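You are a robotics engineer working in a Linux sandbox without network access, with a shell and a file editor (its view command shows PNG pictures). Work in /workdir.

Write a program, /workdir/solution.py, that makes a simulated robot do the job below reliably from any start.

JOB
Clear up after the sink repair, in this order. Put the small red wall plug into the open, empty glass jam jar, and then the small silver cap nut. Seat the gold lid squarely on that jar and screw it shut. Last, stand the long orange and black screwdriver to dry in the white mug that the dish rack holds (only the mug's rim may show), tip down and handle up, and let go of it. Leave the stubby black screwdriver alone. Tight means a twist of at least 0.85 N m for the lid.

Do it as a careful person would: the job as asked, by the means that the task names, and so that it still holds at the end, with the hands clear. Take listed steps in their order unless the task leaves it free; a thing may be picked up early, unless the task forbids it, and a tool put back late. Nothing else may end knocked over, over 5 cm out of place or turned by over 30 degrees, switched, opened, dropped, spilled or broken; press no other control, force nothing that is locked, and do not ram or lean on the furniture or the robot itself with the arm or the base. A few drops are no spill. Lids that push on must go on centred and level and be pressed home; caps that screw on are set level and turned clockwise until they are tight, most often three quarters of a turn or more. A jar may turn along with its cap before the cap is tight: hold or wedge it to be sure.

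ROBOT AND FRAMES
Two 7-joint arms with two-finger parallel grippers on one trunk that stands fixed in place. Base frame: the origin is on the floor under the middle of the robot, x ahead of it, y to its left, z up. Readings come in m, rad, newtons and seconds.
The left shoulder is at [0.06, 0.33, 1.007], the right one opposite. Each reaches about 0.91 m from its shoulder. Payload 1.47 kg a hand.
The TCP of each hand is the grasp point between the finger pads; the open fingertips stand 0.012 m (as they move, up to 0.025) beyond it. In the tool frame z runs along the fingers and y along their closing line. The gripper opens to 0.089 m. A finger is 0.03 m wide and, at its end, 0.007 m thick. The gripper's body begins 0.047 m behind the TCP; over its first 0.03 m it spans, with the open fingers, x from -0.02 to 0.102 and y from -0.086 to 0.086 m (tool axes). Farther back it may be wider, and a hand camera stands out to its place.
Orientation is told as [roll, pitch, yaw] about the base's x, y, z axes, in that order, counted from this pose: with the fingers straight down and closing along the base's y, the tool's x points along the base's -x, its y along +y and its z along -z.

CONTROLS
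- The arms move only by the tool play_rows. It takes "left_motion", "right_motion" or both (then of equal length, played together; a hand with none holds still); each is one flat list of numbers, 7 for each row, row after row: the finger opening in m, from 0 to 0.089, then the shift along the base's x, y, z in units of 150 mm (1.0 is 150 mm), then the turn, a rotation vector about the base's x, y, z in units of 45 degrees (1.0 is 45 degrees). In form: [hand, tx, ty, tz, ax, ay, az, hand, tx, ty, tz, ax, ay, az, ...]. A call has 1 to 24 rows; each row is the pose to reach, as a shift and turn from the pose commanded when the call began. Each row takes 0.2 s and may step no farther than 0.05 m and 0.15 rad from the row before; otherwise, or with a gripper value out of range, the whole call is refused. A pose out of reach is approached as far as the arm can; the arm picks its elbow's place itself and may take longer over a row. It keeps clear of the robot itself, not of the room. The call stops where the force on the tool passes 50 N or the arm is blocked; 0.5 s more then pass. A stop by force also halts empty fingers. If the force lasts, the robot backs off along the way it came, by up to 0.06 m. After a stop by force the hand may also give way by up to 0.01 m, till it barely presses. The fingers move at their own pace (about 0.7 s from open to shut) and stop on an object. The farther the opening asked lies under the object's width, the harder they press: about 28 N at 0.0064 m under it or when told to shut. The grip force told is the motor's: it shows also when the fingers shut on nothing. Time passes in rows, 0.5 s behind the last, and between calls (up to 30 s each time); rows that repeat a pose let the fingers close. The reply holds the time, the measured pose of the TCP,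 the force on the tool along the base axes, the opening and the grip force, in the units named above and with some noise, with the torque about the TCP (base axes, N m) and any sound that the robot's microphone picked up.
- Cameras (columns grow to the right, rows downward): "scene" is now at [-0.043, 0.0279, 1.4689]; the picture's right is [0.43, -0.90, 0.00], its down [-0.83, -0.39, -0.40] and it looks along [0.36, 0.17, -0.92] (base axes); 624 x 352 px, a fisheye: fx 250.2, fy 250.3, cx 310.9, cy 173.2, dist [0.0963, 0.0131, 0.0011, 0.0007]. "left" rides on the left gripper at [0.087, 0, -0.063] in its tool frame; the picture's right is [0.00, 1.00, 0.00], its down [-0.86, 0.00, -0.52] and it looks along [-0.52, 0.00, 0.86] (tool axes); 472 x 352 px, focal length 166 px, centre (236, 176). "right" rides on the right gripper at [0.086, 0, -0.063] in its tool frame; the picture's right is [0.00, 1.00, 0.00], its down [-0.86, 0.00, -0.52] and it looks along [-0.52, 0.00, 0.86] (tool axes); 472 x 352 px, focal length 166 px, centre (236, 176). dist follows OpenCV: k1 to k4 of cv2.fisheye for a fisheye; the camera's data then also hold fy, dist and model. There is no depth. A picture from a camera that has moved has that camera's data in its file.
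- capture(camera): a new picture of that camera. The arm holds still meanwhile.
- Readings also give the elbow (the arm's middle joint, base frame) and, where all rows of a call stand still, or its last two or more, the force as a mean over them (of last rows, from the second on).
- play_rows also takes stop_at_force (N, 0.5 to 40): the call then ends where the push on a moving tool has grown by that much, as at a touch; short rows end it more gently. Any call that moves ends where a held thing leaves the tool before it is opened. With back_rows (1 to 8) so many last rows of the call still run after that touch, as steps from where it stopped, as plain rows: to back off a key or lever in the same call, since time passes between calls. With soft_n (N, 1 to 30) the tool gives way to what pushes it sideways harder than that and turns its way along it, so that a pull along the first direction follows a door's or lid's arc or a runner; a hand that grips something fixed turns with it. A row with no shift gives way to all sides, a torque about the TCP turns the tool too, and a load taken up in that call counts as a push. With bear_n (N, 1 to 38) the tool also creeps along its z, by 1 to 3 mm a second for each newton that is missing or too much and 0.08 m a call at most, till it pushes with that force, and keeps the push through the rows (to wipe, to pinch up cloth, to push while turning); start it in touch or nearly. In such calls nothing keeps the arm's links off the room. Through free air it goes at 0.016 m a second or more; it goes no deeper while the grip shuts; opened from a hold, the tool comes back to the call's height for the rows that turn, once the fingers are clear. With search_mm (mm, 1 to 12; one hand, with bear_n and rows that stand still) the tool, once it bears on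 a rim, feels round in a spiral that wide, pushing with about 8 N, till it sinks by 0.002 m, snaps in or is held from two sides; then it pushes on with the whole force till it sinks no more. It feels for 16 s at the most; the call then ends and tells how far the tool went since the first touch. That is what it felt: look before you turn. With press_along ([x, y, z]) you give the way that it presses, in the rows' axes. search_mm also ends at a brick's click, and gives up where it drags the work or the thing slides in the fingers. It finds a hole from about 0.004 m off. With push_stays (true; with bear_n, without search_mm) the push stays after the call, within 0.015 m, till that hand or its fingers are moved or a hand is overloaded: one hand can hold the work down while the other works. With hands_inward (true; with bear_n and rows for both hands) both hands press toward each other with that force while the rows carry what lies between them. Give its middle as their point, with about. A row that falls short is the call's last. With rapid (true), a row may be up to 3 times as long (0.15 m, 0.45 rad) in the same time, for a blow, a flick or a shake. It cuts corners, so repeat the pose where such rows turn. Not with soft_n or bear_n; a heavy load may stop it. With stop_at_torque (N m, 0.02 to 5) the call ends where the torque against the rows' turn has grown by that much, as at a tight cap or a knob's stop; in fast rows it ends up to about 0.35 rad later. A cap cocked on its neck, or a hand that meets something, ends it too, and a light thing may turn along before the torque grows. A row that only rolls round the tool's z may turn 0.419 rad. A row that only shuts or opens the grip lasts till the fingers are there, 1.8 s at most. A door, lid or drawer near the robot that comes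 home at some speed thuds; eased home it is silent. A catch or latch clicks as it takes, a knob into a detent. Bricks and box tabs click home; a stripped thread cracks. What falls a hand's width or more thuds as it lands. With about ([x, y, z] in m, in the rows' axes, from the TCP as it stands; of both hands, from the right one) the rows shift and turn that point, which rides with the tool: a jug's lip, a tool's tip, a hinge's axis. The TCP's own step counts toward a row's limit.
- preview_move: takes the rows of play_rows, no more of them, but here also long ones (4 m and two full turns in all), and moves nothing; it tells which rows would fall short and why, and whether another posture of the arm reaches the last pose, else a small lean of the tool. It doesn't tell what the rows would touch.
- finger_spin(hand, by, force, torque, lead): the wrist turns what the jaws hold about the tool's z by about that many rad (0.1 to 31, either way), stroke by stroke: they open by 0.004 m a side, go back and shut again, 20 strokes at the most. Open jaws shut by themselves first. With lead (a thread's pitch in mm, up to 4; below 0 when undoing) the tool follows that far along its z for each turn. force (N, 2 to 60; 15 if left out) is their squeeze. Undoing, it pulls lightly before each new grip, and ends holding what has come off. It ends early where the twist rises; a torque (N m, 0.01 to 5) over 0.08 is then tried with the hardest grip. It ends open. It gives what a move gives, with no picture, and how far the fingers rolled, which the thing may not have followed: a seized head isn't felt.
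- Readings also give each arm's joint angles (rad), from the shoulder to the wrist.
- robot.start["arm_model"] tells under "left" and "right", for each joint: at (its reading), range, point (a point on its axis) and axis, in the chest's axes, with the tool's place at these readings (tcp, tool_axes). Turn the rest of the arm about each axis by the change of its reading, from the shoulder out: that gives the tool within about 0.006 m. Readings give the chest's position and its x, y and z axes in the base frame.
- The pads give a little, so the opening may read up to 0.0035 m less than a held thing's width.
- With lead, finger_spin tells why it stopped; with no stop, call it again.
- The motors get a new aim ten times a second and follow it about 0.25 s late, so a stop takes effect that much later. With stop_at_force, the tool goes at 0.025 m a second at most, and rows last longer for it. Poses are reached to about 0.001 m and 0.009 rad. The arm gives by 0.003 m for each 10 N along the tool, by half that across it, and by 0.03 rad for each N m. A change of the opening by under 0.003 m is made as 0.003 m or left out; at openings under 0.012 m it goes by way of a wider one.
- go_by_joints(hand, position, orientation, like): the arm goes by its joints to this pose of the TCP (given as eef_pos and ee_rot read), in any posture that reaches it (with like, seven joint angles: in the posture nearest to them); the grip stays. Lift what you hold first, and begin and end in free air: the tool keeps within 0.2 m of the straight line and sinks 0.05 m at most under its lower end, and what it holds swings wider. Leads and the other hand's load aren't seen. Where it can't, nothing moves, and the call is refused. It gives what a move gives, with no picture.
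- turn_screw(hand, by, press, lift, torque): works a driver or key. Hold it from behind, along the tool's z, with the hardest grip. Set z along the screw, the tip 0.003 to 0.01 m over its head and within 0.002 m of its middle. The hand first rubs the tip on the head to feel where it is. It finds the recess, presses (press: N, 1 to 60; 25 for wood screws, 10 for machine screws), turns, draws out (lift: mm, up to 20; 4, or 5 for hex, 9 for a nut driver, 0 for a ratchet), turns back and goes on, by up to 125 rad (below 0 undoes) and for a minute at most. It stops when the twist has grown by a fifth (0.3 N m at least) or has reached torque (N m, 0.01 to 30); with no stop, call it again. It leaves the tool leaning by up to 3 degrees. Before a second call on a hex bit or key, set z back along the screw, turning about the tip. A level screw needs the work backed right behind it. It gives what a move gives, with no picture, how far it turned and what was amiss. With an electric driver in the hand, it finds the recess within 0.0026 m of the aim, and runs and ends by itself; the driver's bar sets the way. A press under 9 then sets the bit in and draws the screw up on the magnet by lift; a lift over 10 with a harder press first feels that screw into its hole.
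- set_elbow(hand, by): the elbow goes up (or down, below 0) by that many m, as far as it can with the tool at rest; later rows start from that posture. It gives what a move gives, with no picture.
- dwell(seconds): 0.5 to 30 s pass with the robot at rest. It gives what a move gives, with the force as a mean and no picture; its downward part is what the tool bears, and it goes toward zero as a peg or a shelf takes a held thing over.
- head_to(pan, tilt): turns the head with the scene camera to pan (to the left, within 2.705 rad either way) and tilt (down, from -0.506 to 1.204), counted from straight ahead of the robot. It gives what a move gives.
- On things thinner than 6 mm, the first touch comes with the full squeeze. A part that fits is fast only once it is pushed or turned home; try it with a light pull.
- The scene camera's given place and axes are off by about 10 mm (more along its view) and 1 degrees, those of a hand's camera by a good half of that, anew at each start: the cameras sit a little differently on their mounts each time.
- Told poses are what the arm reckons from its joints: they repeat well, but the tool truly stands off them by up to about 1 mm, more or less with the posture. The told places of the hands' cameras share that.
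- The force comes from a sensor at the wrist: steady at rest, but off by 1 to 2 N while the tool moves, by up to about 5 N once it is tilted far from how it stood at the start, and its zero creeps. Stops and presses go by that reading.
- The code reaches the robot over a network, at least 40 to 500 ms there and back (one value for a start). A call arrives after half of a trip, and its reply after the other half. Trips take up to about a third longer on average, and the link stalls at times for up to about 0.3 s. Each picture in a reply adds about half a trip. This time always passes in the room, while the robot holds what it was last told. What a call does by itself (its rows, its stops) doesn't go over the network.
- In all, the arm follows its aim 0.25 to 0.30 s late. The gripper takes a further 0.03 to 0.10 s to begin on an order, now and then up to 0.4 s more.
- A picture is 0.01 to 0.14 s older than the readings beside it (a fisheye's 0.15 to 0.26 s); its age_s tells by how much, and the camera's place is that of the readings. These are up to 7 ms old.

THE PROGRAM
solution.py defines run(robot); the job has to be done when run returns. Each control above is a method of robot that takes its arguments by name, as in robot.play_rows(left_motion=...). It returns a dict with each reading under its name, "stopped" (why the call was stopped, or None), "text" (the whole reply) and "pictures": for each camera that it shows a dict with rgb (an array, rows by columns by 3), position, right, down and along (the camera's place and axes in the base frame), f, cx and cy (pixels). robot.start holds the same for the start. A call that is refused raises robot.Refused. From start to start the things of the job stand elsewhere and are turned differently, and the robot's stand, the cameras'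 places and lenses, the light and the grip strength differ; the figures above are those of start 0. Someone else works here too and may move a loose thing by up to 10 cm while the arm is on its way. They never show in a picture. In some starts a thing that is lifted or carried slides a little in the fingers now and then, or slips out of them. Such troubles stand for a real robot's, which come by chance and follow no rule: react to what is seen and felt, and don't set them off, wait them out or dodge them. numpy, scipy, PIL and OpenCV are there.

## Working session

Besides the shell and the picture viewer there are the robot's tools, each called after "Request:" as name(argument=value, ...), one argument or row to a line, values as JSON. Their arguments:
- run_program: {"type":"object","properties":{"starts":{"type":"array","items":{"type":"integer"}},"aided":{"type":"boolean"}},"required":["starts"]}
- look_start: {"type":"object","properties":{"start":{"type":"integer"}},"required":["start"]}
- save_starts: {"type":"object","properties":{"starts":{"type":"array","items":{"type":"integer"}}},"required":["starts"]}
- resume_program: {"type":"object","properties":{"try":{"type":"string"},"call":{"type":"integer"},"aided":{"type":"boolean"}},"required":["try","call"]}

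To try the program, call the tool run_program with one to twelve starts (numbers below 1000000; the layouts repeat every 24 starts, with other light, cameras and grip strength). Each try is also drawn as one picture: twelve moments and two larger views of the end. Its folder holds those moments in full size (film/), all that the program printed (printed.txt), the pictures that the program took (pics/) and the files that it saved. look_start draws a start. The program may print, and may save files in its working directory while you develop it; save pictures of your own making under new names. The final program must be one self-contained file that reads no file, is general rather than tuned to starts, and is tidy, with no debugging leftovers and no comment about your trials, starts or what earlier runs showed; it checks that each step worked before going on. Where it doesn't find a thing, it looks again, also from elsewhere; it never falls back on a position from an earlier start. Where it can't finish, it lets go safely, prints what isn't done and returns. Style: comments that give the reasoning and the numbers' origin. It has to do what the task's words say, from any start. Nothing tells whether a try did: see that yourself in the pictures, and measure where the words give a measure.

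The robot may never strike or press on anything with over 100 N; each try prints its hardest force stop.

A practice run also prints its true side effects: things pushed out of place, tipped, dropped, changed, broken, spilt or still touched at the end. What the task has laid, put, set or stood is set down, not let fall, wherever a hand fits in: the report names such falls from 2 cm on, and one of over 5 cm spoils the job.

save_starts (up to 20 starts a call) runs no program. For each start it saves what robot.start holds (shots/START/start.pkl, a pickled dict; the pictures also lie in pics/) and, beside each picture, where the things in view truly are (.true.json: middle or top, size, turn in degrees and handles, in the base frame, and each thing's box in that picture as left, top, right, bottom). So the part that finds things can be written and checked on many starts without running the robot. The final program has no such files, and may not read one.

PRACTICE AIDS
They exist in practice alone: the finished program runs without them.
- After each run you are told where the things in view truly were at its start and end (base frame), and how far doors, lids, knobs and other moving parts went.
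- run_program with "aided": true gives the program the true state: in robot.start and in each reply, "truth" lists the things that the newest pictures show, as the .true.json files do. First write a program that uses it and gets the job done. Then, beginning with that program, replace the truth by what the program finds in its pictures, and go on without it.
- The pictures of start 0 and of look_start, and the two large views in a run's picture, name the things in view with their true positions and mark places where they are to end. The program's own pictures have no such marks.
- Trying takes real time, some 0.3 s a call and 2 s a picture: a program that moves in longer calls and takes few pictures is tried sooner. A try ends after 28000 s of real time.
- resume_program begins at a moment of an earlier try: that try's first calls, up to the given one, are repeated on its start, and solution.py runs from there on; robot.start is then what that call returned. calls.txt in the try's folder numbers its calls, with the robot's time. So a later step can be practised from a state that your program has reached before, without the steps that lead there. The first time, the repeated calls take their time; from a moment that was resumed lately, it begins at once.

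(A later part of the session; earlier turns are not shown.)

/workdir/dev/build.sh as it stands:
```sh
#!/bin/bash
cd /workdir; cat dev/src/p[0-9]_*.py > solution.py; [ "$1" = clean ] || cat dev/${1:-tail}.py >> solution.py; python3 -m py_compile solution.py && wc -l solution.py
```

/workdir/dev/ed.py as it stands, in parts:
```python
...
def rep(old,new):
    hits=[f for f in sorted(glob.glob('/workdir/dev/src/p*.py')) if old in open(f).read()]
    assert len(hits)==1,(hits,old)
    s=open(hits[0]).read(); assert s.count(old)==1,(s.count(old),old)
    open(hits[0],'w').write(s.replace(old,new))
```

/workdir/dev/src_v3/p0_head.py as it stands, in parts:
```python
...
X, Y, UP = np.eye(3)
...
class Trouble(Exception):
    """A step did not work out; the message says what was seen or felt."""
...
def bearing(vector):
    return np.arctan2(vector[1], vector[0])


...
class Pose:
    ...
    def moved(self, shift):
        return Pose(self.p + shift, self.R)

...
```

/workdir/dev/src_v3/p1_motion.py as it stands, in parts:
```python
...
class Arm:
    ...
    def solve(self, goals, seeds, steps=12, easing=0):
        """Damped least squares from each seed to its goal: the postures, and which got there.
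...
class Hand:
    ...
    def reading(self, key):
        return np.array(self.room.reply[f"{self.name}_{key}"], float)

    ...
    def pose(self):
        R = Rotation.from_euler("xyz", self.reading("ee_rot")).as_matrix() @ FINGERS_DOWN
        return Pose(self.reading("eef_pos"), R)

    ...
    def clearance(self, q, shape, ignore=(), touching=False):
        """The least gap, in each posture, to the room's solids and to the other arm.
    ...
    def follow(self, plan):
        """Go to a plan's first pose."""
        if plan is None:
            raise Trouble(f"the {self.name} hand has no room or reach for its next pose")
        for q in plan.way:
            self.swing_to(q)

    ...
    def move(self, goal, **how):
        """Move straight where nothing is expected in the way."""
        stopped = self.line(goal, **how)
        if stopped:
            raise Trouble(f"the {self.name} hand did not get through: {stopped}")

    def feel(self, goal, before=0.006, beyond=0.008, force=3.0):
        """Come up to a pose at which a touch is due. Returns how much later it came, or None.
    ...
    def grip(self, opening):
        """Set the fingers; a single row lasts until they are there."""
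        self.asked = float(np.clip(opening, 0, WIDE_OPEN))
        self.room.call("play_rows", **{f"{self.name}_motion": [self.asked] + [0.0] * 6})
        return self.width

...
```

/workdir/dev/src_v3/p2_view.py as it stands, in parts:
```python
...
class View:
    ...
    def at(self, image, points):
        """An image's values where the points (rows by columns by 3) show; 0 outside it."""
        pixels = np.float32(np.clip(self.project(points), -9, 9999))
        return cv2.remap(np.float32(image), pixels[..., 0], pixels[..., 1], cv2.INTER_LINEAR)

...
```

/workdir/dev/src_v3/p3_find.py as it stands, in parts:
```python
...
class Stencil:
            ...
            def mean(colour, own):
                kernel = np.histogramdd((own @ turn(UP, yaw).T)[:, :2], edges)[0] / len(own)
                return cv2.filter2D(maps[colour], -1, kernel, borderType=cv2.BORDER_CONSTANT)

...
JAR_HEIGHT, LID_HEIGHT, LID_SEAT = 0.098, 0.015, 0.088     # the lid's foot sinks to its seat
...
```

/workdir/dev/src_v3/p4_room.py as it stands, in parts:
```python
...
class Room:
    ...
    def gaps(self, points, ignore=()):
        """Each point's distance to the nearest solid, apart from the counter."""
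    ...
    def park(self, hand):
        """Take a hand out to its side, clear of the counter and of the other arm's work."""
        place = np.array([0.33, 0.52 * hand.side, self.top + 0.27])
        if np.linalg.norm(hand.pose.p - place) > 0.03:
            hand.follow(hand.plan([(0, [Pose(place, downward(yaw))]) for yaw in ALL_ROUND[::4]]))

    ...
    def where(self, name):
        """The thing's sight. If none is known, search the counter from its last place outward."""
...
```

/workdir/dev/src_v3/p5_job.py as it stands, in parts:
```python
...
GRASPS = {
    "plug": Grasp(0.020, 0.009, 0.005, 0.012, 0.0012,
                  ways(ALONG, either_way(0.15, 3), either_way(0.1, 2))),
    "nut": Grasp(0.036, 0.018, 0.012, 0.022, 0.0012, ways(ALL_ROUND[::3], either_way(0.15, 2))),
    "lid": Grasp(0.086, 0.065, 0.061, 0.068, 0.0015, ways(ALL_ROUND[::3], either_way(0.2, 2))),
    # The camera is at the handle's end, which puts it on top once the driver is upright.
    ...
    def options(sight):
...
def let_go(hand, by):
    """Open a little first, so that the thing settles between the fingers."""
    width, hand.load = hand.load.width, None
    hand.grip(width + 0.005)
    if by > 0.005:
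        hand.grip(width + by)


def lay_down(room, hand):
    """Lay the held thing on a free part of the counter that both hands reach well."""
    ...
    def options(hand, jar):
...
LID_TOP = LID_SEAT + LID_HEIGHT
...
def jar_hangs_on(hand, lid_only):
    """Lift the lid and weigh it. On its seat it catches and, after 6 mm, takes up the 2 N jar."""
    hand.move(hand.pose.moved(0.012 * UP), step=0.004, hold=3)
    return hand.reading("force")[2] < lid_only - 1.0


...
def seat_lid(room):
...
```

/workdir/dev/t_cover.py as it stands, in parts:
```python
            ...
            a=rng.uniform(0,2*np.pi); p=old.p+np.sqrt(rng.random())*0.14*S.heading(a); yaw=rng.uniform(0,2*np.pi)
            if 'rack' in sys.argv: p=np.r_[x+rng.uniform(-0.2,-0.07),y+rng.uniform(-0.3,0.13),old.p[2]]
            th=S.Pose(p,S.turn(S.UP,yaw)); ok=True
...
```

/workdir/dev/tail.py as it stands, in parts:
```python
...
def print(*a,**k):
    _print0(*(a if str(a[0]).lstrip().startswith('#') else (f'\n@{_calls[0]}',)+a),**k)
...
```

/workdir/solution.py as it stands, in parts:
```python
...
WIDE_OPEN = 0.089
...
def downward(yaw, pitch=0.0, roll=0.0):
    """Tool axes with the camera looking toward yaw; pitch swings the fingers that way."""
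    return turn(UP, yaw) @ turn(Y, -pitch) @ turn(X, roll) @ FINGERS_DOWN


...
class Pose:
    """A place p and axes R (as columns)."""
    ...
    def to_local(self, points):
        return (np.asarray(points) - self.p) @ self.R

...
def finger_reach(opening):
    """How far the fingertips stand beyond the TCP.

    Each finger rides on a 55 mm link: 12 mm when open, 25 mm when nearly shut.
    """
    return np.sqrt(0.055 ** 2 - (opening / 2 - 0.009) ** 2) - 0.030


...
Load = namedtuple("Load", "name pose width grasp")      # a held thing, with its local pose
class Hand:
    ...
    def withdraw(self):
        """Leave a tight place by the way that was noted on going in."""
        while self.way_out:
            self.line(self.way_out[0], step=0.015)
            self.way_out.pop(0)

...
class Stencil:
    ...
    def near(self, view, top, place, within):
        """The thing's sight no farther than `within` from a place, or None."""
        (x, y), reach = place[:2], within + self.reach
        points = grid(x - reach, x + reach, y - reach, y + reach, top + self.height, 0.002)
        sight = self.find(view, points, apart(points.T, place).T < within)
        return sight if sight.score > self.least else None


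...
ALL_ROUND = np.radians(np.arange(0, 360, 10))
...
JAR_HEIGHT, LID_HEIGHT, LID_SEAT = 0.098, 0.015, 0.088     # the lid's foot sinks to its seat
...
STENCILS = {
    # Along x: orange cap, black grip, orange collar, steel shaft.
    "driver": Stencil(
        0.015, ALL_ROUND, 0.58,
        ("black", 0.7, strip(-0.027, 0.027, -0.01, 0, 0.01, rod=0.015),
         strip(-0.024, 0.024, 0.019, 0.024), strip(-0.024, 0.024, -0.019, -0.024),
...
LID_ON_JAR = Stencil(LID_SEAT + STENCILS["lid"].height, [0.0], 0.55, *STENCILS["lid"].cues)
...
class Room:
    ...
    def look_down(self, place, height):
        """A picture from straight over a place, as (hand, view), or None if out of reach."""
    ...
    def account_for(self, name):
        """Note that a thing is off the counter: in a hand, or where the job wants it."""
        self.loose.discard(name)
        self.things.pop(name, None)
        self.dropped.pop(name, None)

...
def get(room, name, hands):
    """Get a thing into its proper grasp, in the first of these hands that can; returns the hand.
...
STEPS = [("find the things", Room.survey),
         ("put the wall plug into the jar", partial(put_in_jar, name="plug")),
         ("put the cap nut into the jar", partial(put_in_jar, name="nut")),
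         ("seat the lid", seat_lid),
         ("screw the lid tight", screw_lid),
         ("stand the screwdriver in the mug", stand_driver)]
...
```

View /tmp/o.png

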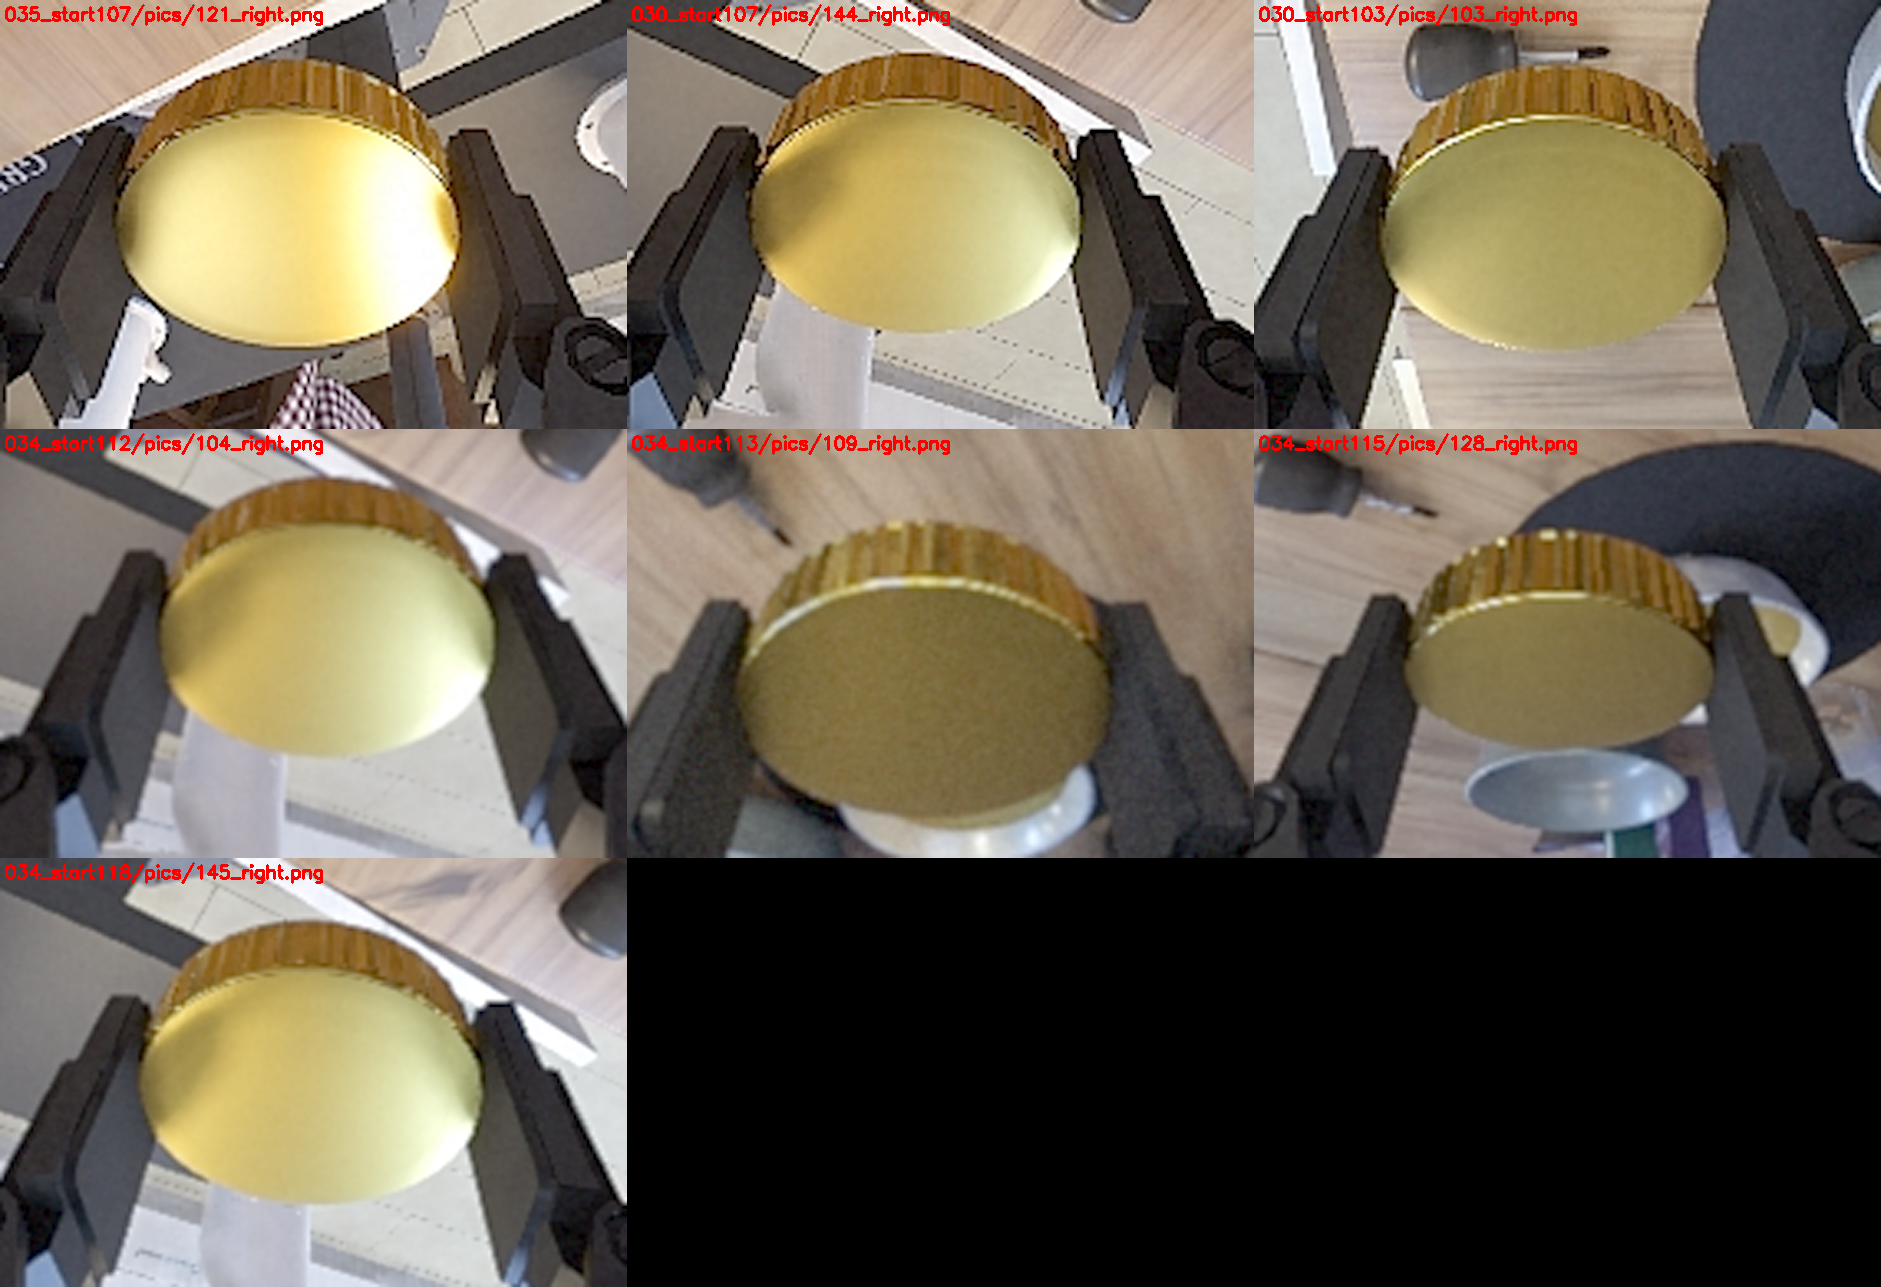

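```bash
cd /workdir; cat dev/ed.py; python3 - <<'EOF'
import sys; sys.path.insert(0,'/workdir/dev')
from ed import rep
rep('''    (-0.107, -0.05, -0.215, 0.02, 0, 0.156),    # the caddy on the rack's front
''','''    (-0.11, -0.05, -0.208, 0.015, 0.028, 0.157),    # the caddy that hangs on the rack's front
''')
rep('''        onward, strain, gap = q, np.zeros(len(q)), np.full(len(q), np.inf)
        for k in range(len(kept[0][1])):
            onward, good = self.arm.solve([option[1][k] for option in kept], onward)
            strain = np.maximum(strain, np.where(good, self.arm.strain(onward), np.inf))
            gap = np.minimum(gap, self.clearance(onward, shape, ignore, touching))
        # A gap of 25 mm is ample for the pictures' errors and the roughness of the model.
        costs = (np.array([option[0] for option in kept]) + strain
                 + np.where(gap > least, 50 * np.maximum(0.025 - gap, 0), np.inf)
''','''        onward, strain, gaps = q, np.zeros(len(q)), []
        for k in range(len(kept[0][1])):
            onward, good = self.arm.solve([option[1][k] for option in kept], onward)
            strain = np.maximum(strain, np.where(good, self.arm.strain(onward), np.inf))
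            gaps.append(self.clearance(onward, shape, ignore, touching))
        # A move by the joints cannot stop at a touch, so its end needs 10 mm in any case.
        gap = np.min(gaps, 0)
        free = (gap > least) & (stay | (gaps[0] > 0.01))
        # A gap of 25 mm is ample for the pictures' errors and the roughness of the model.
        costs = (np.array([option[0] for option in kept]) + strain
                 + np.where(free, 50 * np.maximum(0.025 - gap, 0), np.inf)
''')
rep('''        room.park(hand.other)
        plan = hand.plan([(cost + 2 * any(''','''        room.park(hand.other)
        # The way may begin or end in a tight place, so the fingers narrow first and widen last.
        if opening and hand.asked > opening:
            hand.grip(opening)
        plan = hand.plan([(cost + 2 * any(''')
rep('''        hand.follow(plan)
        if opening:
            hand.grip(opening)
''','''        hand.follow(plan)
        if opening and hand.asked < opening:
            hand.grip(opening)
''')
rep('''def jar_hangs_on(hand, lid_only):
    """Lift the lid and weigh it. On its seat it catches and, after 6 mm, takes up the 2 N jar."""
    hand.move(hand.pose.moved(0.012 * UP), step=0.004, hold=3)
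    return hand.reading("force")[2] < lid_only - 1.0
''','''def lid_has_caught(hand, no_jar):
    """Lift the lid a little and weigh it, against the force reading without the jar.

    On its seat the lid catches and within 6 mm takes up the 2 N jar, which is then set back.
    """
    seat = hand.pose
    hand.move(seat.moved(0.012 * UP), step=0.004, hold=3)
    caught = hand.reading("force")[2] < no_jar - 1.0
    if caught:
        hand.feel(seat, before=0.02)
    return caught
''')
rep('''    lid_only, ahead = hand.reading("force")[2], bearing(seated.R[:, 0])
''','''    no_jar, ahead = hand.reading("force")[2], bearing(seated.R[:, 0])
''')
rep('''        late = hand.feel(aim, before=0.04, beyond=0.005)
        if late is None:
            raise Trouble("the lid came down on nothing")
        # On the rim it touches 10 mm early, but so does a seated lid that slid in the fingers.
        if late > -0.003:
            return
        touch = hand.pose
        if jar_hangs_on(hand, lid_only):
            hand.feel(touch, before=0.02)
            return
''','''        # On the rim the lid touches 10 mm early. One that has slid in the fingers may reach
        # its seat as early or as late, so it is weighed before it is taken anywhere else.
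        late = hand.feel(aim, before=0.04, beyond=0.012)
        if late is not None and late > -0.003 or lid_has_caught(hand, no_jar):
            return
        if late is None:
            raise Trouble("the lid came down on nothing")
''')
EOF
grep -n "def lid_is_seated" -A42 dev/src/p5_job.py
```

```text
import glob
def rep(old,new):
    hits=[f for f in sorted(glob.glob('/workdir/dev/src/p*.py')) if old in open(f).read()]
    assert len(hits)==1,(hits,old)
    s=open(hits[0]).read(); assert s.count(old)==1,(s.count(old),old)
    open(hits[0],'w').write(s.replace(old,new))
312:def lid_is_seated(room):
313-    """Look for the lid on the jar and feel its height. One that sits high is taken off again."""
314-    looked = room.look_down(room.things["jar"].p, 0.24)
315-    sight = looked and LID_ON_JAR.near(looked[1], room.top, room.things["jar"].p, 0.03)
316-    if not sight:
317-        return False
318-    # Fingertips 40 mm apart touch near the lid's edge, so they find a high side too.
319-    hand, feeler = looked[0], 0.04
320-    tops = [Pose([*sight.p[:2], room.top + LID_TOP + finger_reach(feeler)], downward(yaw))
321-            for yaw in ALL_ROUND[::3]]
322-    hand.grip(feeler)
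323-    plan = hand.plan([(0, [top.moved(0.04 * UP), top]) for top in tops], WIDE_OPEN, 0.005, ["jar"])
324-    hand.follow(plan)
325-    above, top = plan.poses
326-    hand.way_out = [above]
327-    late = hand.feel(top, before=0.02)
328-    hand.withdraw()
329-    if late is None:
330-        return False
331-    if late > -0.002:       # twice what the robot's poses may be off by
332-        room.account_for("lid")
333-        room.stencils["jar"] = LID_ON_JAR
334-        room.things["jar"] = sight
335-        return True
336-    grasp, depth = GRASPS["lid"], 0.012     # the pads take most of the lid's 15 mm
337-    hand.grip(grasp.opening)
338-    hand.way_out = [above]
339-    hand.move(top.moved((-late - depth) * UP), step=0.01, stop_at_force=3)
340-    width = hand.grip(0)
341-    if not grasp.narrowest < width < grasp.widest:
342-        hand.grip(grasp.opening)
343-        raise Trouble("the lid sits askew on the jar and could not be taken")
344-    middle = (finger_reach(width) + LID_HEIGHT - STENCILS["lid"].height - depth) * UP
345-    hand.load = Load("lid", Pose(middle, hand.pose.R.T), width, grasp)
346-    room.account_for("lid")
347-    hand.withdraw()
348-    lay_down(room, hand)
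349-    raise Trouble("the lid sat high on the jar")
350-
351-
352-def seat_lid(room):
353-    def options(hand, jar):
354-        for yaw in ALL_ROUND[::3]:
```

```bash
cd /workdir; python3 - <<'EOF'
import sys; sys.path.insert(0,'/workdir/dev')
from ed import rep
s=open('/workdir/dev/src/p5_job.py').read()
a=s.index('def lid_is_seated(room):'); b=s.index('def seat_lid(room):')
new='''def try_high_lid(room, hand, top):
    """Grip a lid whose top is higher than it should be. Unless it has caught, lay it down."""
    grasp, depth = GRASPS["lid"], 0.012     # the pads take most of the lid's 15 mm
    hand.grip(grasp.opening)
    hand.way_out = [hand.pose]
    hand.move(Pose(top + (finger_reach(grasp.closed) - depth) * UP, hand.pose.R),
              step=0.01, hold=3, stop_at_force=3)
    no_jar, width = hand.reading("force")[2], hand.grip(0)
    if not grasp.narrowest < width < grasp.widest:
        hand.grip(grasp.opening)
        raise Trouble("the lid sits askew on the jar and could not be taken")
    middle = hand.pose.to_local(top + (STENCILS["lid"].height - LID_HEIGHT) * UP)
    hand.load = Load("lid", Pose(middle, hand.pose.R.T), width, grasp)
    room.account_for("lid")
    if not lid_has_caught(hand, no_jar):
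        hand.withdraw()
        lay_down(room, hand)
        raise Trouble("the lid sat high and loose on the jar")
    let_go(hand, 0.02)
    hand.withdraw()


def lid_is_seated(room):
    """Look for the lid on the jar and feel its height."""
    looked = room.look_down(room.things["jar"].p, 0.24)
    sight = looked and LID_ON_JAR.near(looked[1], room.top, room.things["jar"].p, 0.03)
    if not sight:
        return False
    # Fingertips 40 mm apart touch near the lid's edge, so they find a high side too.
    hand, feeler, top = looked[0], 0.04, np.array([*sight.p[:2], room.top + LID_TOP])
    touches = [Pose(top + finger_reach(feeler) * UP, downward(yaw)) for yaw in ALL_ROUND[::3]]
    hand.grip(feeler)
    plan = hand.plan([(0, [touch.moved(0.04 * UP), touch]) for touch in touches],
                     WIDE_OPEN, 0.005, ["jar"])
    hand.follow(plan)
    above, touch = plan.poses
    hand.way_out = [above]
    late = hand.feel(touch, before=0.02)
    hand.withdraw()
    if late is None:
        return False
    if late < -0.002:       # twice what the robot's poses may be off by
        try_high_lid(room, hand, top - late * UP)
    room.account_for("lid")
    room.stencils["jar"] = LID_ON_JAR
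    room.things["jar"] = sight
    return True


'''
open('/workdir/dev/src/p5_job.py','w').write(s[:a]+new+s[b:])
EOF
dev/build.sh clean; cp dev/final_v3.py solution.py; nproc; cat dev/planall.sh; (time python3 dev/t_cover.py nut 60 1 rack) > /tmp/nut.txt 2>&1 & (time python3 /workdir/dev/t_cover.py plug 60 1 rack) > /tmp/plug.txt 2>&1; wait; cat /tmp/nut.txt /tmp/plug.txt
```

```text
1721 solution.py
2
#!/bin/bash
cd /workdir; export OMP_NUM_THREADS=1 OPENBLAS_NUM_THREADS=1
python3 dev/t_plan.py h0 > /tmp/a.txt 2>&1 & python3 dev/t_plan.py h1 > /tmp/b.txt 2>&1; wait; cat /tmp/a.txt /tmp/b.txt | sort -n
11 rel mug -0.091 -0.081 abs 0.69 0.07 yaw 93 furn 0.019 [('driver', np.float64(0.11), 164), ('lid', np.float64(0.173), -148)]
11 rel mug -0.093 -0.006 abs 0.69 0.14 yaw 53 furn 0.021 [('driver', np.float64(0.086), -179), ('lid', np.float64(0.219), -133)]
11 rel mug -0.091 -0.179 abs 0.69 -0.03 yaw 259 furn 0.019 [('lid', np.float64(0.141), -176), ('driver', np.float64(0.185), 146)]
12 rel mug -0.085 -0.016 abs 0.65 0.13 yaw 297 furn 0.013 [('driver', np.float64(0.078), 179), ('lid', np.float64(0.218), -136)]
12 rel mug -0.106 -0.019 abs 0.63 0.13 yaw 136 furn 0.022 [('driver', np.float64(0.058), 178), ('lid', np.float64(0.201), -133)]
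12 rel mug -0.095 -0.153 abs 0.64 -0.00 yaw 227 furn 0.022 [('lid', np.float64(0.142), -168), ('driver', np.float64(0.156), 148)]
3 rel mug -0.101 -0.043 abs 0.73 0.11 yaw 284 furn 0.022 [('driver', np.float64(0.166), -167), ('lid', np.float64(0.187), -138)]
3 rel mug -0.098 -0.173 abs 0.74 -0.02 yaw 182 furn 0.022 [('lid', np.float64(0.135), -174), ('driver', np.float64(0.168), 155)]
3 rel mug -0.101 -0.145 abs 0.73 0.00 yaw 355 furn 0.022 [('lid', np.float64(0.137), -165), ('driver', np.float64(0.157), 163)]
3 rel mug -0.103 -0.110 abs 0.73 0.04 yaw 102 furn 0.022 [('lid', np.float64(0.149), -154), ('driver', np.float64(0.152), 173)]
2 rel mug -0.095 -0.029 abs 0.74 0.07 yaw 218 furn 0.022 [('driver', np.float64(0.059), -159), ('lid', np.float64(0.202), -137)]
2 rel mug -0.105 -0.041 abs 0.73 0.06 yaw 310 furn 0.022 [('driver', np.float64(0.05), -165), ('lid', np.float64(0.186), -137)]
2 rel mug -0.107 -0.181 abs 0.73 -0.08 yaw 51 furn 0.022 [('driver', np.float64(0.071), 118), ('lid', np.float64(0.126), -177)]
2 rel mug -0.096 -0.011 abs 0.74 0.09 yaw 343 furn 0.022 [('driver', np.float64(0.061), -148), ('lid', np.float64(0.213), -133)]
15 rel mug -0.085 -0.164 abs 0.75 -0.06 yaw 166 furn 0.013 [('lid', np.float64(0.149), -172), ('driver', np.float64(0.216), 139)]
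20 rel mug -0.116 -0.048 abs 0.67 0.15 yaw 340 furn 0.023 [('driver', np.float64(0.105), 152), ('lid', np.float64(0.173), -137)]
nut fails 16 of 60 {0: 39, 1: 5} cpu max 2

real	0m57.922s
user	0m56.092s
sys	0m1.287s
11 rel mug -0.091 -0.081 abs 0.69 0.07 yaw 93 furn 0.019 [('driver', np.float64(0.11), 164), ('lid', np.float64(0.173), -148)]
11 rel mug -0.093 -0.006 abs 0.69 0.14 yaw 53 furn 0.021 [('driver', np.float64(0.086), -179), ('lid', np.float64(0.219), -133)]
11 rel mug -0.091 -0.179 abs 0.69 -0.03 yaw 259 furn 0.019 [('lid', np.float64(0.141), -176), ('driver', np.float64(0.185), 146)]
12 rel mug -0.085 -0.016 abs 0.65 0.13 yaw 297 furn 0.013 [('driver', np.float64(0.078), 179), ('lid', np.float64(0.218), -136)]
12 rel mug -0.106 -0.019 abs 0.63 0.13 yaw 136 furn 0.024 [('driver', np.float64(0.058), 178), ('lid', np.float64(0.201), -133)]
12 rel mug -0.095 -0.153 abs 0.64 -0.00 yaw 227 furn 0.023 [('lid', np.float64(0.142), -168), ('driver', np.float64(0.156), 148)]
10 rel mug -0.101 -0.043 abs 0.68 0.11 yaw 284 furn 0.024 [('driver', np.float64(0.081), 169), ('nut', np.float64(0.09), -148)]
10 rel mug -0.098 -0.173 abs 0.69 -0.02 yaw 182 furn 0.024 [('nut', np.float64(0.107), 139), ('lid', np.float64(0.135), -174)]
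10 rel mug -0.105 -0.219 abs 0.68 -0.07 yaw 44 furn 0.026 [('lid', np.float64(0.131), 170), ('nut', np.float64(0.138), 123)]
10 rel mug -0.101 -0.145 abs 0.68 0.00 yaw 355 furn 0.024 [('nut', np.float64(0.088), 150), ('lid', np.float64(0.137), -165)]
10 rel mug -0.103 -0.110 abs 0.68 0.04 yaw 102 furn 0.024 [('nut', np.float64(0.074), 171), ('driver', np.float64(0.137), 153)]
20 rel mug -0.095 -0.029 abs 0.69 0.17 yaw 218 furn 0.023 [('driver', np.float64(0.112), 162), ('lid', np.float64(0.202), -137)]
20 rel mug -0.127 -0.133 abs 0.66 0.07 yaw 80 furn 0.029 [('lid', np.float64(0.117), -158), ('nut', np.float64(0.161), -127)]
20 rel mug -0.105 -0.041 abs 0.68 0.16 yaw 310 furn 0.024 [('driver', np.float64(0.11), 157), ('lid', np.float64(0.186), -137)]
20 rel mug -0.107 -0.181 abs 0.68 0.02 yaw 51 furn 0.024 [('lid', np.float64(0.126), -177), ('nut', np.float64(0.141), -144)]
10 rel mug -0.128 -0.060 abs 0.66 0.09 yaw 99 furn 0.030 [('nut', np.float64(0.058), -148), ('driver', np.float64(0.082), 162)]
10 rel mug -0.116 -0.048 abs 0.67 0.10 yaw 340 furn 0.025 [('nut', np.float64(0.075), -146), ('driver', np.float64(0.077), 166)]
10 rel mug -0.081 -0.078 abs 0.70 0.07 yaw 100 furn 0.009 [('nut', np.float64(0.096), -170), ('driver', np.float64(0.121), 161)]
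plug fails 18 of 60 {0: 27, 1: 15} cpu max 1

real	0m37.211s
user	0m35.600s
sys	0m1.311s
```

```bash
cd /workdir; python3 - <<'EOF'
import pickle,numpy as np
L=pickle.load(open('dev/layouts2.pkl','rb')); rng=np.random.default_rng(0)
for k in ('plug','nut','lid','jar','driver'):
    rel=np.array([np.array(L[n][k][0])-L[n]['mug'] for n in range(24)])
    d=rng.uniform(0.05,0.1,(24,4000)); a=rng.uniform(0,6.283,(24,4000))
    x=rel[:,:1]+d*np.cos(a); y=rel[:,1:]+d*np.sin(a)
    print(k,'x',np.round(np.sort(rel[:,0])[::-1][:8],3),'P(under)',((x>-0.118)&(x<-0.078)&(y>-0.22)&(y<0.03)).mean().round(3), 'P(near tray)',((x>-0.118)&(x<-0.078)&(y>-0.3)&(y<0.14)).mean().round(3))
EOF
```

```text
plug x [-0.152 -0.17  -0.202 -0.239 -0.248 -0.255 -0.257 -0.293] P(under) 0.013 P(near tray) 0.019
nut x [-0.134 -0.152 -0.156 -0.169 -0.17  -0.176 -0.181 -0.182] P(under) 0.041 P(near tray) 0.078
lid x [-0.265 -0.265 -0.265 -0.265 -0.265 -0.265 -0.265 -0.265] P(under) 0.0 P(near tray) 0.0
jar x [-0.269 -0.27  -0.271 -0.272 -0.273 -0.278 -0.289 -0.291] P(under) 0.0 P(near tray) 0.0
driver x [-0.177 -0.191 -0.193 -0.207 -0.25  -0.252 -0.254 -0.261] P(under) 0.015 P(near tray) 0.016
```

```bash
cd /workdir; export OMP_NUM_THREADS=1 OPENBLAS_NUM_THREADS=1; sed -e 's/x+rng.uniform(-0.2,-0.07),y+rng.uniform(-0.3,0.13)/x+rng.uniform(-0.128,-0.108),y+rng.uniform(-0.24,0.03)/' dev/t_cover.py > dev/t_cover2.py; sed -e 's/x+rng.uniform(-0.2,-0.07),y+rng.uniform(-0.3,0.13)/x+rng.uniform(-0.12,-0.08),y+rng.uniform(-0.3,-0.2)/' dev/t_cover.py > dev/t_cover3.py;  python3 dev/t_cover2.py nut 60 2 rack > /tmp/nut.txt 2>&1 & python3 /workdir/dev/t_cover3.py nut 60 3 rack > /tmp/plug.txt 2>&1; wait; cut -c1-70 /tmp/nut.txt /tmp/plug.txt
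```

```text
20 rel mug -0.116 -0.043 abs 0.67 0.16 yaw 33 furn 0.023 [('driver', n
20 rel mug -0.115 -0.088 abs 0.67 0.11 yaw 98 furn 0.023 [('driver', n
20 rel mug -0.120 -0.069 abs 0.67 0.13 yaw 240 furn 0.024 [('driver', 
20 rel mug -0.115 -0.130 abs 0.67 0.07 yaw 305 furn 0.023 [('lid', np.
20 rel mug -0.119 0.001 abs 0.67 0.20 yaw 310 furn 0.024 [('driver', n
20 rel mug -0.114 -0.148 abs 0.67 0.05 yaw 179 furn 0.022 [('lid', np.
6 rel mug -0.124 -0.194 abs 0.61 -0.09 yaw 146 furn 0.026 [('lid', np.
6 rel mug -0.116 -0.104 abs 0.62 -0.00 yaw 175 furn 0.023 [('driver', 
6 rel mug -0.116 -0.103 abs 0.62 -0.00 yaw 206 furn 0.023 [('driver', 
6 rel mug -0.120 -0.141 abs 0.61 -0.04 yaw 17 furn 0.024 [('driver', n
18 rel mug -0.111 -0.026 abs 0.62 0.07 yaw 325 furn 0.022 [('lid', np.
18 rel mug -0.112 -0.018 abs 0.62 0.08 yaw 160 furn 0.022 [('lid', np.
18 rel mug -0.109 -0.077 abs 0.63 0.02 yaw 146 furn 0.022 [('lid', np.
18 rel mug -0.117 -0.047 abs 0.62 0.05 yaw 317 furn 0.023 [('lid', np.
18 rel mug -0.123 -0.114 abs 0.61 -0.01 yaw 73 furn 0.025 [('lid', np.
18 rel mug -0.109 -0.174 abs 0.63 -0.07 yaw 348 furn 0.022 [('lid', np
7 rel mug -0.110 -0.175 abs 0.72 -0.07 yaw 249 furn 0.022 [('lid', np.
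7 rel mug -0.109 -0.048 abs 0.73 0.05 yaw 204 furn 0.022 [('driver', n
7 rel mug -0.113 -0.002 abs 0.72 0.10 yaw 328 furn 0.022 [('driver', n
7 rel mug -0.110 -0.167 abs 0.73 -0.07 yaw 262 furn 0.022 [('lid', np.
7 rel mug -0.110 -0.174 abs 0.72 -0.07 yaw 175 furn 0.022 [('lid', np.
23 rel mug -0.121 -0.059 abs 0.66 0.09 yaw 350 furn 0.025 [('driver', 
23 rel mug -0.116 -0.122 abs 0.67 0.03 yaw 88 furn 0.023 [('driver', n
23 rel mug -0.118 -0.174 abs 0.67 -0.02 yaw 224 furn 0.023 [('driver',
23 rel mug -0.109 -0.145 abs 0.68 0.01 yaw 237 furn 0.022 [('driver', 
23 rel mug -0.116 -0.197 abs 0.67 -0.05 yaw 338 furn 0.023 [('driver',
23 rel mug -0.122 -0.018 abs 0.66 0.13 yaw 64 furn 0.025 [('driver', n
11 rel mug -0.123 -0.042 abs 0.66 0.11 yaw 150 furn 0.025 [('driver', 
11 rel mug -0.124 -0.041 abs 0.66 0.11 yaw 116 furn 0.026 [('driver', 
11 rel mug -0.113 -0.142 abs 0.67 0.01 yaw 20 furn 0.022 [('lid', np.f
11 rel mug -0.122 -0.030 abs 0.66 0.12 yaw 7 furn 0.025 [('driver', np
11 rel mug -0.110 -0.158 abs 0.67 -0.01 yaw 79 furn 0.022 [('lid', np.
11 rel mug -0.119 -0.048 abs 0.67 0.10 yaw 154 furn 0.024 [('driver', 
11 rel mug -0.122 -0.044 abs 0.66 0.11 yaw 25 furn 0.025 [('driver', n
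11 rel mug -0.120 -0.043 abs 0.66 0.11 yaw 136 furn 0.024 [('driver', 
nut fails 35 of 60 {1: 24, 0: 1} cpu max 3
19 rel mug -0.090 -0.204 abs 0.64 -0.05 yaw 211 furn 0.018 [('lid', np
19 rel mug -0.084 -0.241 abs 0.65 -0.09 yaw 113 furn 0.012 [('jar', np
19 rel mug -0.103 -0.224 abs 0.63 -0.07 yaw 295 furn 0.027 [('lid', np
2 rel mug -0.081 -0.229 abs 0.75 -0.13 yaw 305 furn 0.009 [('driver', 
23 rel mug -0.084 -0.261 abs 0.70 -0.11 yaw 136 furn 0.012 [('driver',
23 rel mug -0.082 -0.216 abs 0.70 -0.07 yaw 267 furn 0.010 [('driver',
23 rel mug -0.099 -0.206 abs 0.69 -0.06 yaw 81 furn 0.022 [('driver', 
12 rel mug -0.085 -0.200 abs 0.65 -0.05 yaw 240 furn 0.013 [('lid', np
0 rel mug -0.085 -0.212 abs 0.65 -0.01 yaw 28 furn 0.013 [('lid', np.f
0 rel mug -0.084 -0.260 abs 0.65 -0.06 yaw 41 furn 0.012 [('lid', np.f
0 rel mug -0.084 -0.212 abs 0.65 -0.01 yaw 221 furn 0.012 [('lid', np.
0 rel mug -0.088 -0.209 abs 0.65 -0.01 yaw 290 furn 0.016 [('lid', np.
0 rel mug -0.082 -0.248 abs 0.65 -0.05 yaw 286 furn 0.010 [('lid', np.
0 rel mug -0.094 -0.222 abs 0.64 -0.02 yaw 177 furn 0.022 [('lid', np.
nut fails 14 of 60 {0: 28, 1: 18} cpu max 2
```

```bash
cd /workdir; time dev/planall.sh
```

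```text
0 [0.74 0.2 ] plug 0.3 | nut 0.2 | seat 0.2 | screw 1.5 | driver 1.1 calls 105 cpu 14
1 [0.78 0.15] plug 0.3 | nut 1.5 | seat 0.2 | screw 1.5 | driver 1.3 calls 103 cpu 13
2 [0.84 0.1 ] plug 1.0 | nut 0.2 | seat 0.2 | screw 1.5 | driver 1.8+ calls 105 cpu 14
3 [0.84 0.15] plug 0.2 | nut 1.1 | seat 0.2 | screw 1.4 | driver 2.0++ calls 106 cpu 9
4 [0.84 0.15] plug 1.2+ | nut 1.7 | seat 0.3+ | screw 1.5 | LAY | driver 1.7+ calls 119 cpu 15
5 [0.78 0.15] plug 0.6 | nut 1.9 | seat 0.2+ | screw 1.5 | driver 1.3 calls 107 cpu 15
6 [0.74 0.1 ] plug 0.2 | nut 0.1 | seat 0.2+ | screw 1.5 | driver 1.4+ calls 108 cpu 15
7 [0.84 0.1 ] plug 0.2 | nut 0.3 | seat 0.3+ | screw 1.4 | driver 1.7 calls 107 cpu 15
8 [0.84 0.1 ] plug 0.4 | nut 1.1 | seat 0.2+ | screw 1.5 | driver 1.6+ calls 106 cpu 14
9 [0.78 0.15] plug 0.2 | nut 0.5 | seat 0.2+ | screw 1.4 | driver 1.2 calls 107 cpu 14
10 [0.78 0.15] plug 1.2 | nut 0.8 | seat 0.2+ | screw 1.5 | driver 1.2 calls 109 cpu 15
11 [0.78 0.15] plug 2.5 | nut 0.4 | seat 0.2 | screw 1.5 | driver 1.2 calls 105 cpu 13
12 [0.74 0.15] plug 2.5+ | nut 0.1 | seat 0.1+ | screw 1.5 | driver 1.2 calls 106 cpu 13
13 [0.78 0.15] plug 0.2 | nut 0.2 | seat 0.2+ | screw 1.4 | LAY | driver 1.3++ calls 121 cpu 15
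14 [0.78 0.15] plug 0.3 | nut 0.2 | seat 0.2+ | screw 1.4 | driver 2.1+ calls 108 cpu 11
15 [0.84 0.1 ] plug FAIL(take:125 the fingers closed to 9 mm, whic) | nut 0.5 | seat 0.2+ | screw 1.4 | driver 1.7 calls 105 cpu 14
16 [0.78 0.15] plug 1.0 | nut 0.2 | seat 0.2+ | screw 1.4 | driver 1.2 calls 103 cpu 12
17 [0.78 0.15] plug 0.2 | nut 0.8 | seat 0.2+ | screw 1.4 | driver 1.2 calls 103 cpu 12
18 [0.74 0.1 ] plug 0.2 | nut 0.1 | seat 0.2+ | screw 1.5 | driver 2.2+ calls 107 cpu 9
19 [0.74 0.15] plug FAIL(take:125 the fingers closed to 0 mm, whic) | nut 0.5 | seat 0.7++ | screw 1.4 | driver 1.3 calls 102 cpu 12
20 [0.78 0.2 ] plug 0.3 | nut 0.1 | seat 0.1 | screw 1.4 | driver 1.4+ calls 105 cpu 8
21 [0.78 0.15] plug 0.7 | nut 1.7 | seat 0.2+ | screw 1.5 | driver 1.2 calls 108 cpu 13
22 [0.78 0.15] plug 1.3 | nut 0.2 | seat 0.2+ | screw 1.4 | driver 1.3++ calls 106 cpu 12
23 [0.78 0.15] plug 0.2 | nut 0.3 | seat 0.4+ | screw 1.4 | driver 2.5+ calls 104 cpu 9
real	2m38.454s
user	4m52.047s
sys	0m17.137s
```

```bash
cd /workdir; python3 - <<'EOF'
import sys; sys.path.insert(0,'/workdir/dev')
from ed import rep
rep('''        if not self.surveyed or "jar" not in self.things:
            solids.append(''','''        if not self.surveyed or "jar" not in (*self.things, *ignore):   # it could be anywhere
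            solids.append(''')
rep('''    grasp, options = hand.load.grasp, []
''','''    grasp, options = hand.load.grasp, []
    # While the jar's place is unknown, the load comes down by touch from over its height.
    ignore, height = ([], 0.06) if "jar" in room.things else (["jar"], 0.06 + JAR_HEIGHT)
''')
rep('''        free = min(room.gaps(outline).min(), outline''','''        free = min(room.gaps(outline, ignore).min(), outline''')
rep('''            options.append((cost + 20 * max(0.06 - free, 0), [pose.moved(0.06 * UP), pose], thing))
    room.park(hand.other)
    plan = hand.plan(options, grasp.opening, 0.005, touching=True)
''','''            cost += 20 * max(0.06 - free, 0)
            options.append((cost, [pose.moved(height * UP), pose], thing))
    room.park(hand.other)
    plan = hand.plan(options, grasp.opening, 0.005, ignore, touching=True)
''')
rep('''    # A thing that has slid in the fingers touches down early, by less than a pad's length.
    if hand.feel(plan.poses[1], before=0.02, beyond=0.012) is None:
        raise Trouble(f"the {name} did not touch down on the counter")
''','''    # A thing that has slid in the fingers touches down early, but not by the jar's height.
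    late = hand.feel(plan.poses[1], before=0.02, beyond=0.012)
    if late is None or late < -0.06:
        raise Trouble(f"the {name} did not touch down on the counter")
''')
EOF
cat dev/mkres.py dev/tail.py; sed -n 62,80p runs/035_start114/calls.txt | tr '\n' ';'; python3 -c "
import pickle; s=pickle.load(open('/workdir/runs/036_start114/at.pkl','rb')); print(s.keys())"
```

```text
"""mkres.py RUN CALL script.py : solution = parts + tail + saved state + script (defines go(room))"""
import sys,pickle,base64,os
run,n,script=sys.argv[1],int(sys.argv[2]),sys.argv[3]
ST=pickle.load(open(f'/workdir/runs/{run}/state.pkl','rb')); st=ST[max(k for k in ST if k<=n)]
os.system('/workdir/dev/build.sh >/dev/null')
with open('/workdir/solution.py','a') as f:
    f.write(open(script).read())
    f.write(f"\nimport base64\ndef _run0(robot):\n    go(_restore(robot,pickle.loads(base64.b64decode({base64.b64encode(pickle.dumps(st))!r})),{n}))\n")


# ======== development logging only
import pickle, time as _time
np.set_printoptions(precision=3, suppress=True, linewidth=200)
_LOG=[]; _CALLS=[]; _STATE={}; _TRUE={}; _N={'plug':'wall plug','nut':'cap nut','lid':'lid','jar':'empty jam jar','driver':'cross screwdriver','stubby':'stubby screwdriver'}
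_calls=[0]; _rooms=[]
_look0,_call0,_run0,_init0=Hand.look,Room.call,run,Room.__init__
def _snap(s):
    return dict(top=s.top,mug=s.mug,things={k:tuple(t) for k,t in s.things.items()},loose=set(s.loose),closed=s.stencils['jar'] is LID_ON_JAR,dropped=dict(s.dropped),
        hands={h.name:(h.mount,h.asked,h.load and (h.load.name,h.load.pose.p,h.load.pose.R,h.load.width)) for h in (s.left,s.right)},
        start={k:s.robot.start[k] for k in('arm_model','chest position','chest axes')})
def _restore(robot,st,n):
    robot.start.update(st['start']); s=Room(robot); s.top,s.mug,s.loose,s.surveyed=st['top'],st['mug'],st['loose'],True
    s.things={k:Sight(*t) for k,t in st['things'].items()}; _calls[0]=n; s.dropped=st.get('dropped',{})
    if st.get('closed'): s.stencils['jar']=LID_ON_JAR
    for h in (s.left,s.right):
        h.mount,h.asked,l=st['hands'][h.name]; h.load=l and Load(l[0],Pose(l[1],l[2]),l[3],GRASPS[l[0]])
    return s
def _init(s,robot):
    _init0(s,robot); _rooms.append(s)
    cap=robot.capture
    class W:
        def __getattr__(w,k): return getattr(robot,k)
        def capture(w,camera):
            r=cap(camera=camera); _calls[0]+=1; s._cap=r; return r
    s.robot=W()
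def _look(s,*a):
    import sys
    v=_look0(s,*a); r=s.room._cap; tag=sys._getframe(1).f_code.co_name
    if tag=='look_from': tag=sys._getframe(2).f_code.co_name
    if tag=='look_down': tag=sys._getframe(3).f_code.co_name
    _LOG.append((tag,s.name,r['pictures'][s.name],r.get('truth'),s.pose.p,s.pose.R,s.width,s.mount,s.room.top,_calls[0],s.load and (s.load.name,s.load.pose.p,s.load.pose.R),s.room.mug,{k:tuple(t) for k,t in s.room.things.items()}))
    for t in r.get('truth') or []:
        n=t['name']
        if n not in _N.values(): continue
        o=_TRUE.get(n); c=np.array(t['centre'])
        if s.load and n==_N[s.load.name]:
            own=s.load.pose.to_base(0.058*X if s.load.name=='driver' else 0*X)
            print(f'#{_calls[0]} held {n[-6:]}',((s.pose.to_local(c)-own)*1000).round(0),'tilt',t['tilt'],'w',s.width)
        elif o is not None and (np.linalg.norm(c-o['centre'])>0.004 or (n not in('wall plug','cap nut') and (abs((t['yaw']-o['yaw']+180)%360-180)>2 or abs(t['tilt']-o['tilt'])>1))):
            print(f'#{_calls[0]} true {n[-6:]}',o['centre'],'->',t['centre'],'yaw',t['yaw'],'tilt',t['tilt'])
        _TRUE[n]=t
    return v
def _call(s,c,**k):
    try: st=_call0(s,c,**k)
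    except Trouble:
        print(f'   #{_calls[0]} refused',{a:np.round(b,3).tolist() if a!='hand' else b for a,b in k.items() if 'motion' not in a},'from',s.reply.get(k.get('hand','left')+'_joint angles')); raise
    _calls[0]+=1
    _CALLS.append((_calls[0],c,k,{a:b for a,b in s.reply.items() if a not in('pictures','truth')})); _STATE[_calls[0]]=_snap(s)
    if c=='go_by_joints':
        d=np.abs(np.array(s.reply[k['hand']+'_joint angles'])-k['like']).max()
        if d>0.15: print(f'   #{_calls[0]} posture off {d:.2f}',np.array(k['like']))
    ex=[l for l in s.reply['text'].split('\n') if not l.startswith(('left_','right_','chest','head pan','time','left joints','right joints','stopped'))]
    if (st and 'stop_at_force' not in k) or ex: print(f'   #{_calls[0]} {c}',st,ex)
    return st
Hand.look,Room.call,Room.__init__=_look,_call,_init
_feel0,_near0,_print0=Hand.feel,Stencil.near,print
def _feel(s,*a,**k):
    import sys
    r=_feel0(s,*a,**k); _print0(f'  ~{sys._getframe(1).f_code.co_name}',None if r is None else round(r*1000,1),end=''); return r
Hand.feel=_feel
def print(*a,**k):
    _print0(*(a if str(a[0]).lstrip().startswith('#') else (f'\n@{_calls[0]}',)+a),**k)
_twist0=twist_lid
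def twist_lid(hand,*a):
    n=len(_CALLS); r=_twist0(hand,*a); z=0; o=[]
    for c in _CALLS[n:]:
        m=c[3][hand.name+'_moment'][2]
        if 'bear_n' in c[2]: o.append(f'{m-z:.2f}'.lstrip('0'))
        elif c[3][hand.name+'_finger_force']<5:
            z=m
            if o and o[-1]!='|': o.append('|')
    print('grip',hand.other.reading('finger_force'),*o); return r
def run(robot):
    import sys,traceback
    out=sys.stdout; sys.stdout=open('out.txt','w')
    try: _run0(robot)
    except Exception: traceback.print_exc(file=sys.stdout); print('CRASH',file=out)
    finally:
        print('cpu',round(_time.process_time())); sys.stdout.close(); sys.stdout=out
        pickle.dump(_LOG,open('log.pkl','wb')); pickle.dump(_CALLS,open('calls.pkl','wb')); pickle.dump(_STATE,open('state.pkl','wb'))
62 144.6 s play_rows;63 146.7 s play_rows;64 149.3 s go_by_joints;65 150.8 s play_rows;66 151.3 s capture;67 156.3 s go_by_joints;68 161.9 s go_by_joints;69 163.6 s go_by_joints;70 165.9 s play_rows;71 166.3 s capture;72 170.8 s go_by_joints;73 173.2 s go_by_joints;74 175.4 s go_by_joints;75 179.4 s go_by_joints;76 179.9 s capture;77 184.7 s go_by_joints;78 189.4 s go_by_joints;79 191.2 s go_by_joints;80 193.6 s go_by_joints;dict_keys(['stopped', 'text', 'time', 'left_eef_pos', 'left_ee_rot', 'left_force', 'left_moment', 'left_grip_width', 'left_finger_force', 'left_joint angles', 'left_elbow', 'right_eef_pos', 'right_ee_rot', 'right_force', 'right_moment', 'right_grip_width', 'right_finger_force', 'right_joint angles', 'right_elbow', 'chest position', 'chest axes', 'head pan, tilt', 'stops so far', 'stopped (left hand)', 'arm_model'])
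```

```bash
cd /workdir; ls runs/035_start114/pics | grep png | sed -n 17,30p | tr '\n' ' '; grep capture runs/035_start114/calls.txt | sed -n 14,27p | tr '\n' ';'; cat > dev/x_test.py <<'EOF'


# ======== forced branches
_seated0 = lid_is_seated
def lid_is_seated(room):
    global LID_TOP
    LID_TOP -= 0.004
    try: return _seated0(room)
    finally: LID_TOP += 0.004
_high0 = try_high_lid
def try_high_lid(room, hand, top):
    print("HIGH", top); _high0(room, hand, top); print("HIGH done")
def _lost_jar(room):
    hand = get(room, "lid", room.hands[::-1])
    jar = room.things.pop("jar")
    hand.move(hand.pose.moved(0.05 * UP))
    try: lay_down(room, hand); print("laid down without the jar", room.things["lid"])
    finally: room.things["jar"] = jar
def _noplug(room): room.account_for("plug")
STEPS[1] = ("skip", _noplug)
STEPS.insert(3, ("lay", _lost_jar))
EOF
dev/build.sh; cat dev/x_test.py >> solution.py; python3 -m py_compile solution.py
```

```text
041_right.png 045_right.png 055_right.png 059_right.png 067_right.png 072_right.png 084_right.png 091_left.png 097_right.png 104_left.png 109_right.png 112_right.png 114_right.png 116_right.png 32 53.3 s capture;35 89.0 s capture;43 105.3 s capture;46 113.0 s capture;52 122.5 s capture;56 131.3 s capture;66 151.3 s capture;71 166.3 s capture;76 179.9 s capture;82 196.0 s capture;86 208.0 s capture;88 213.4 s capture;90 216.8 s capture;92 221.1 s capture;1807 solution.py
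```

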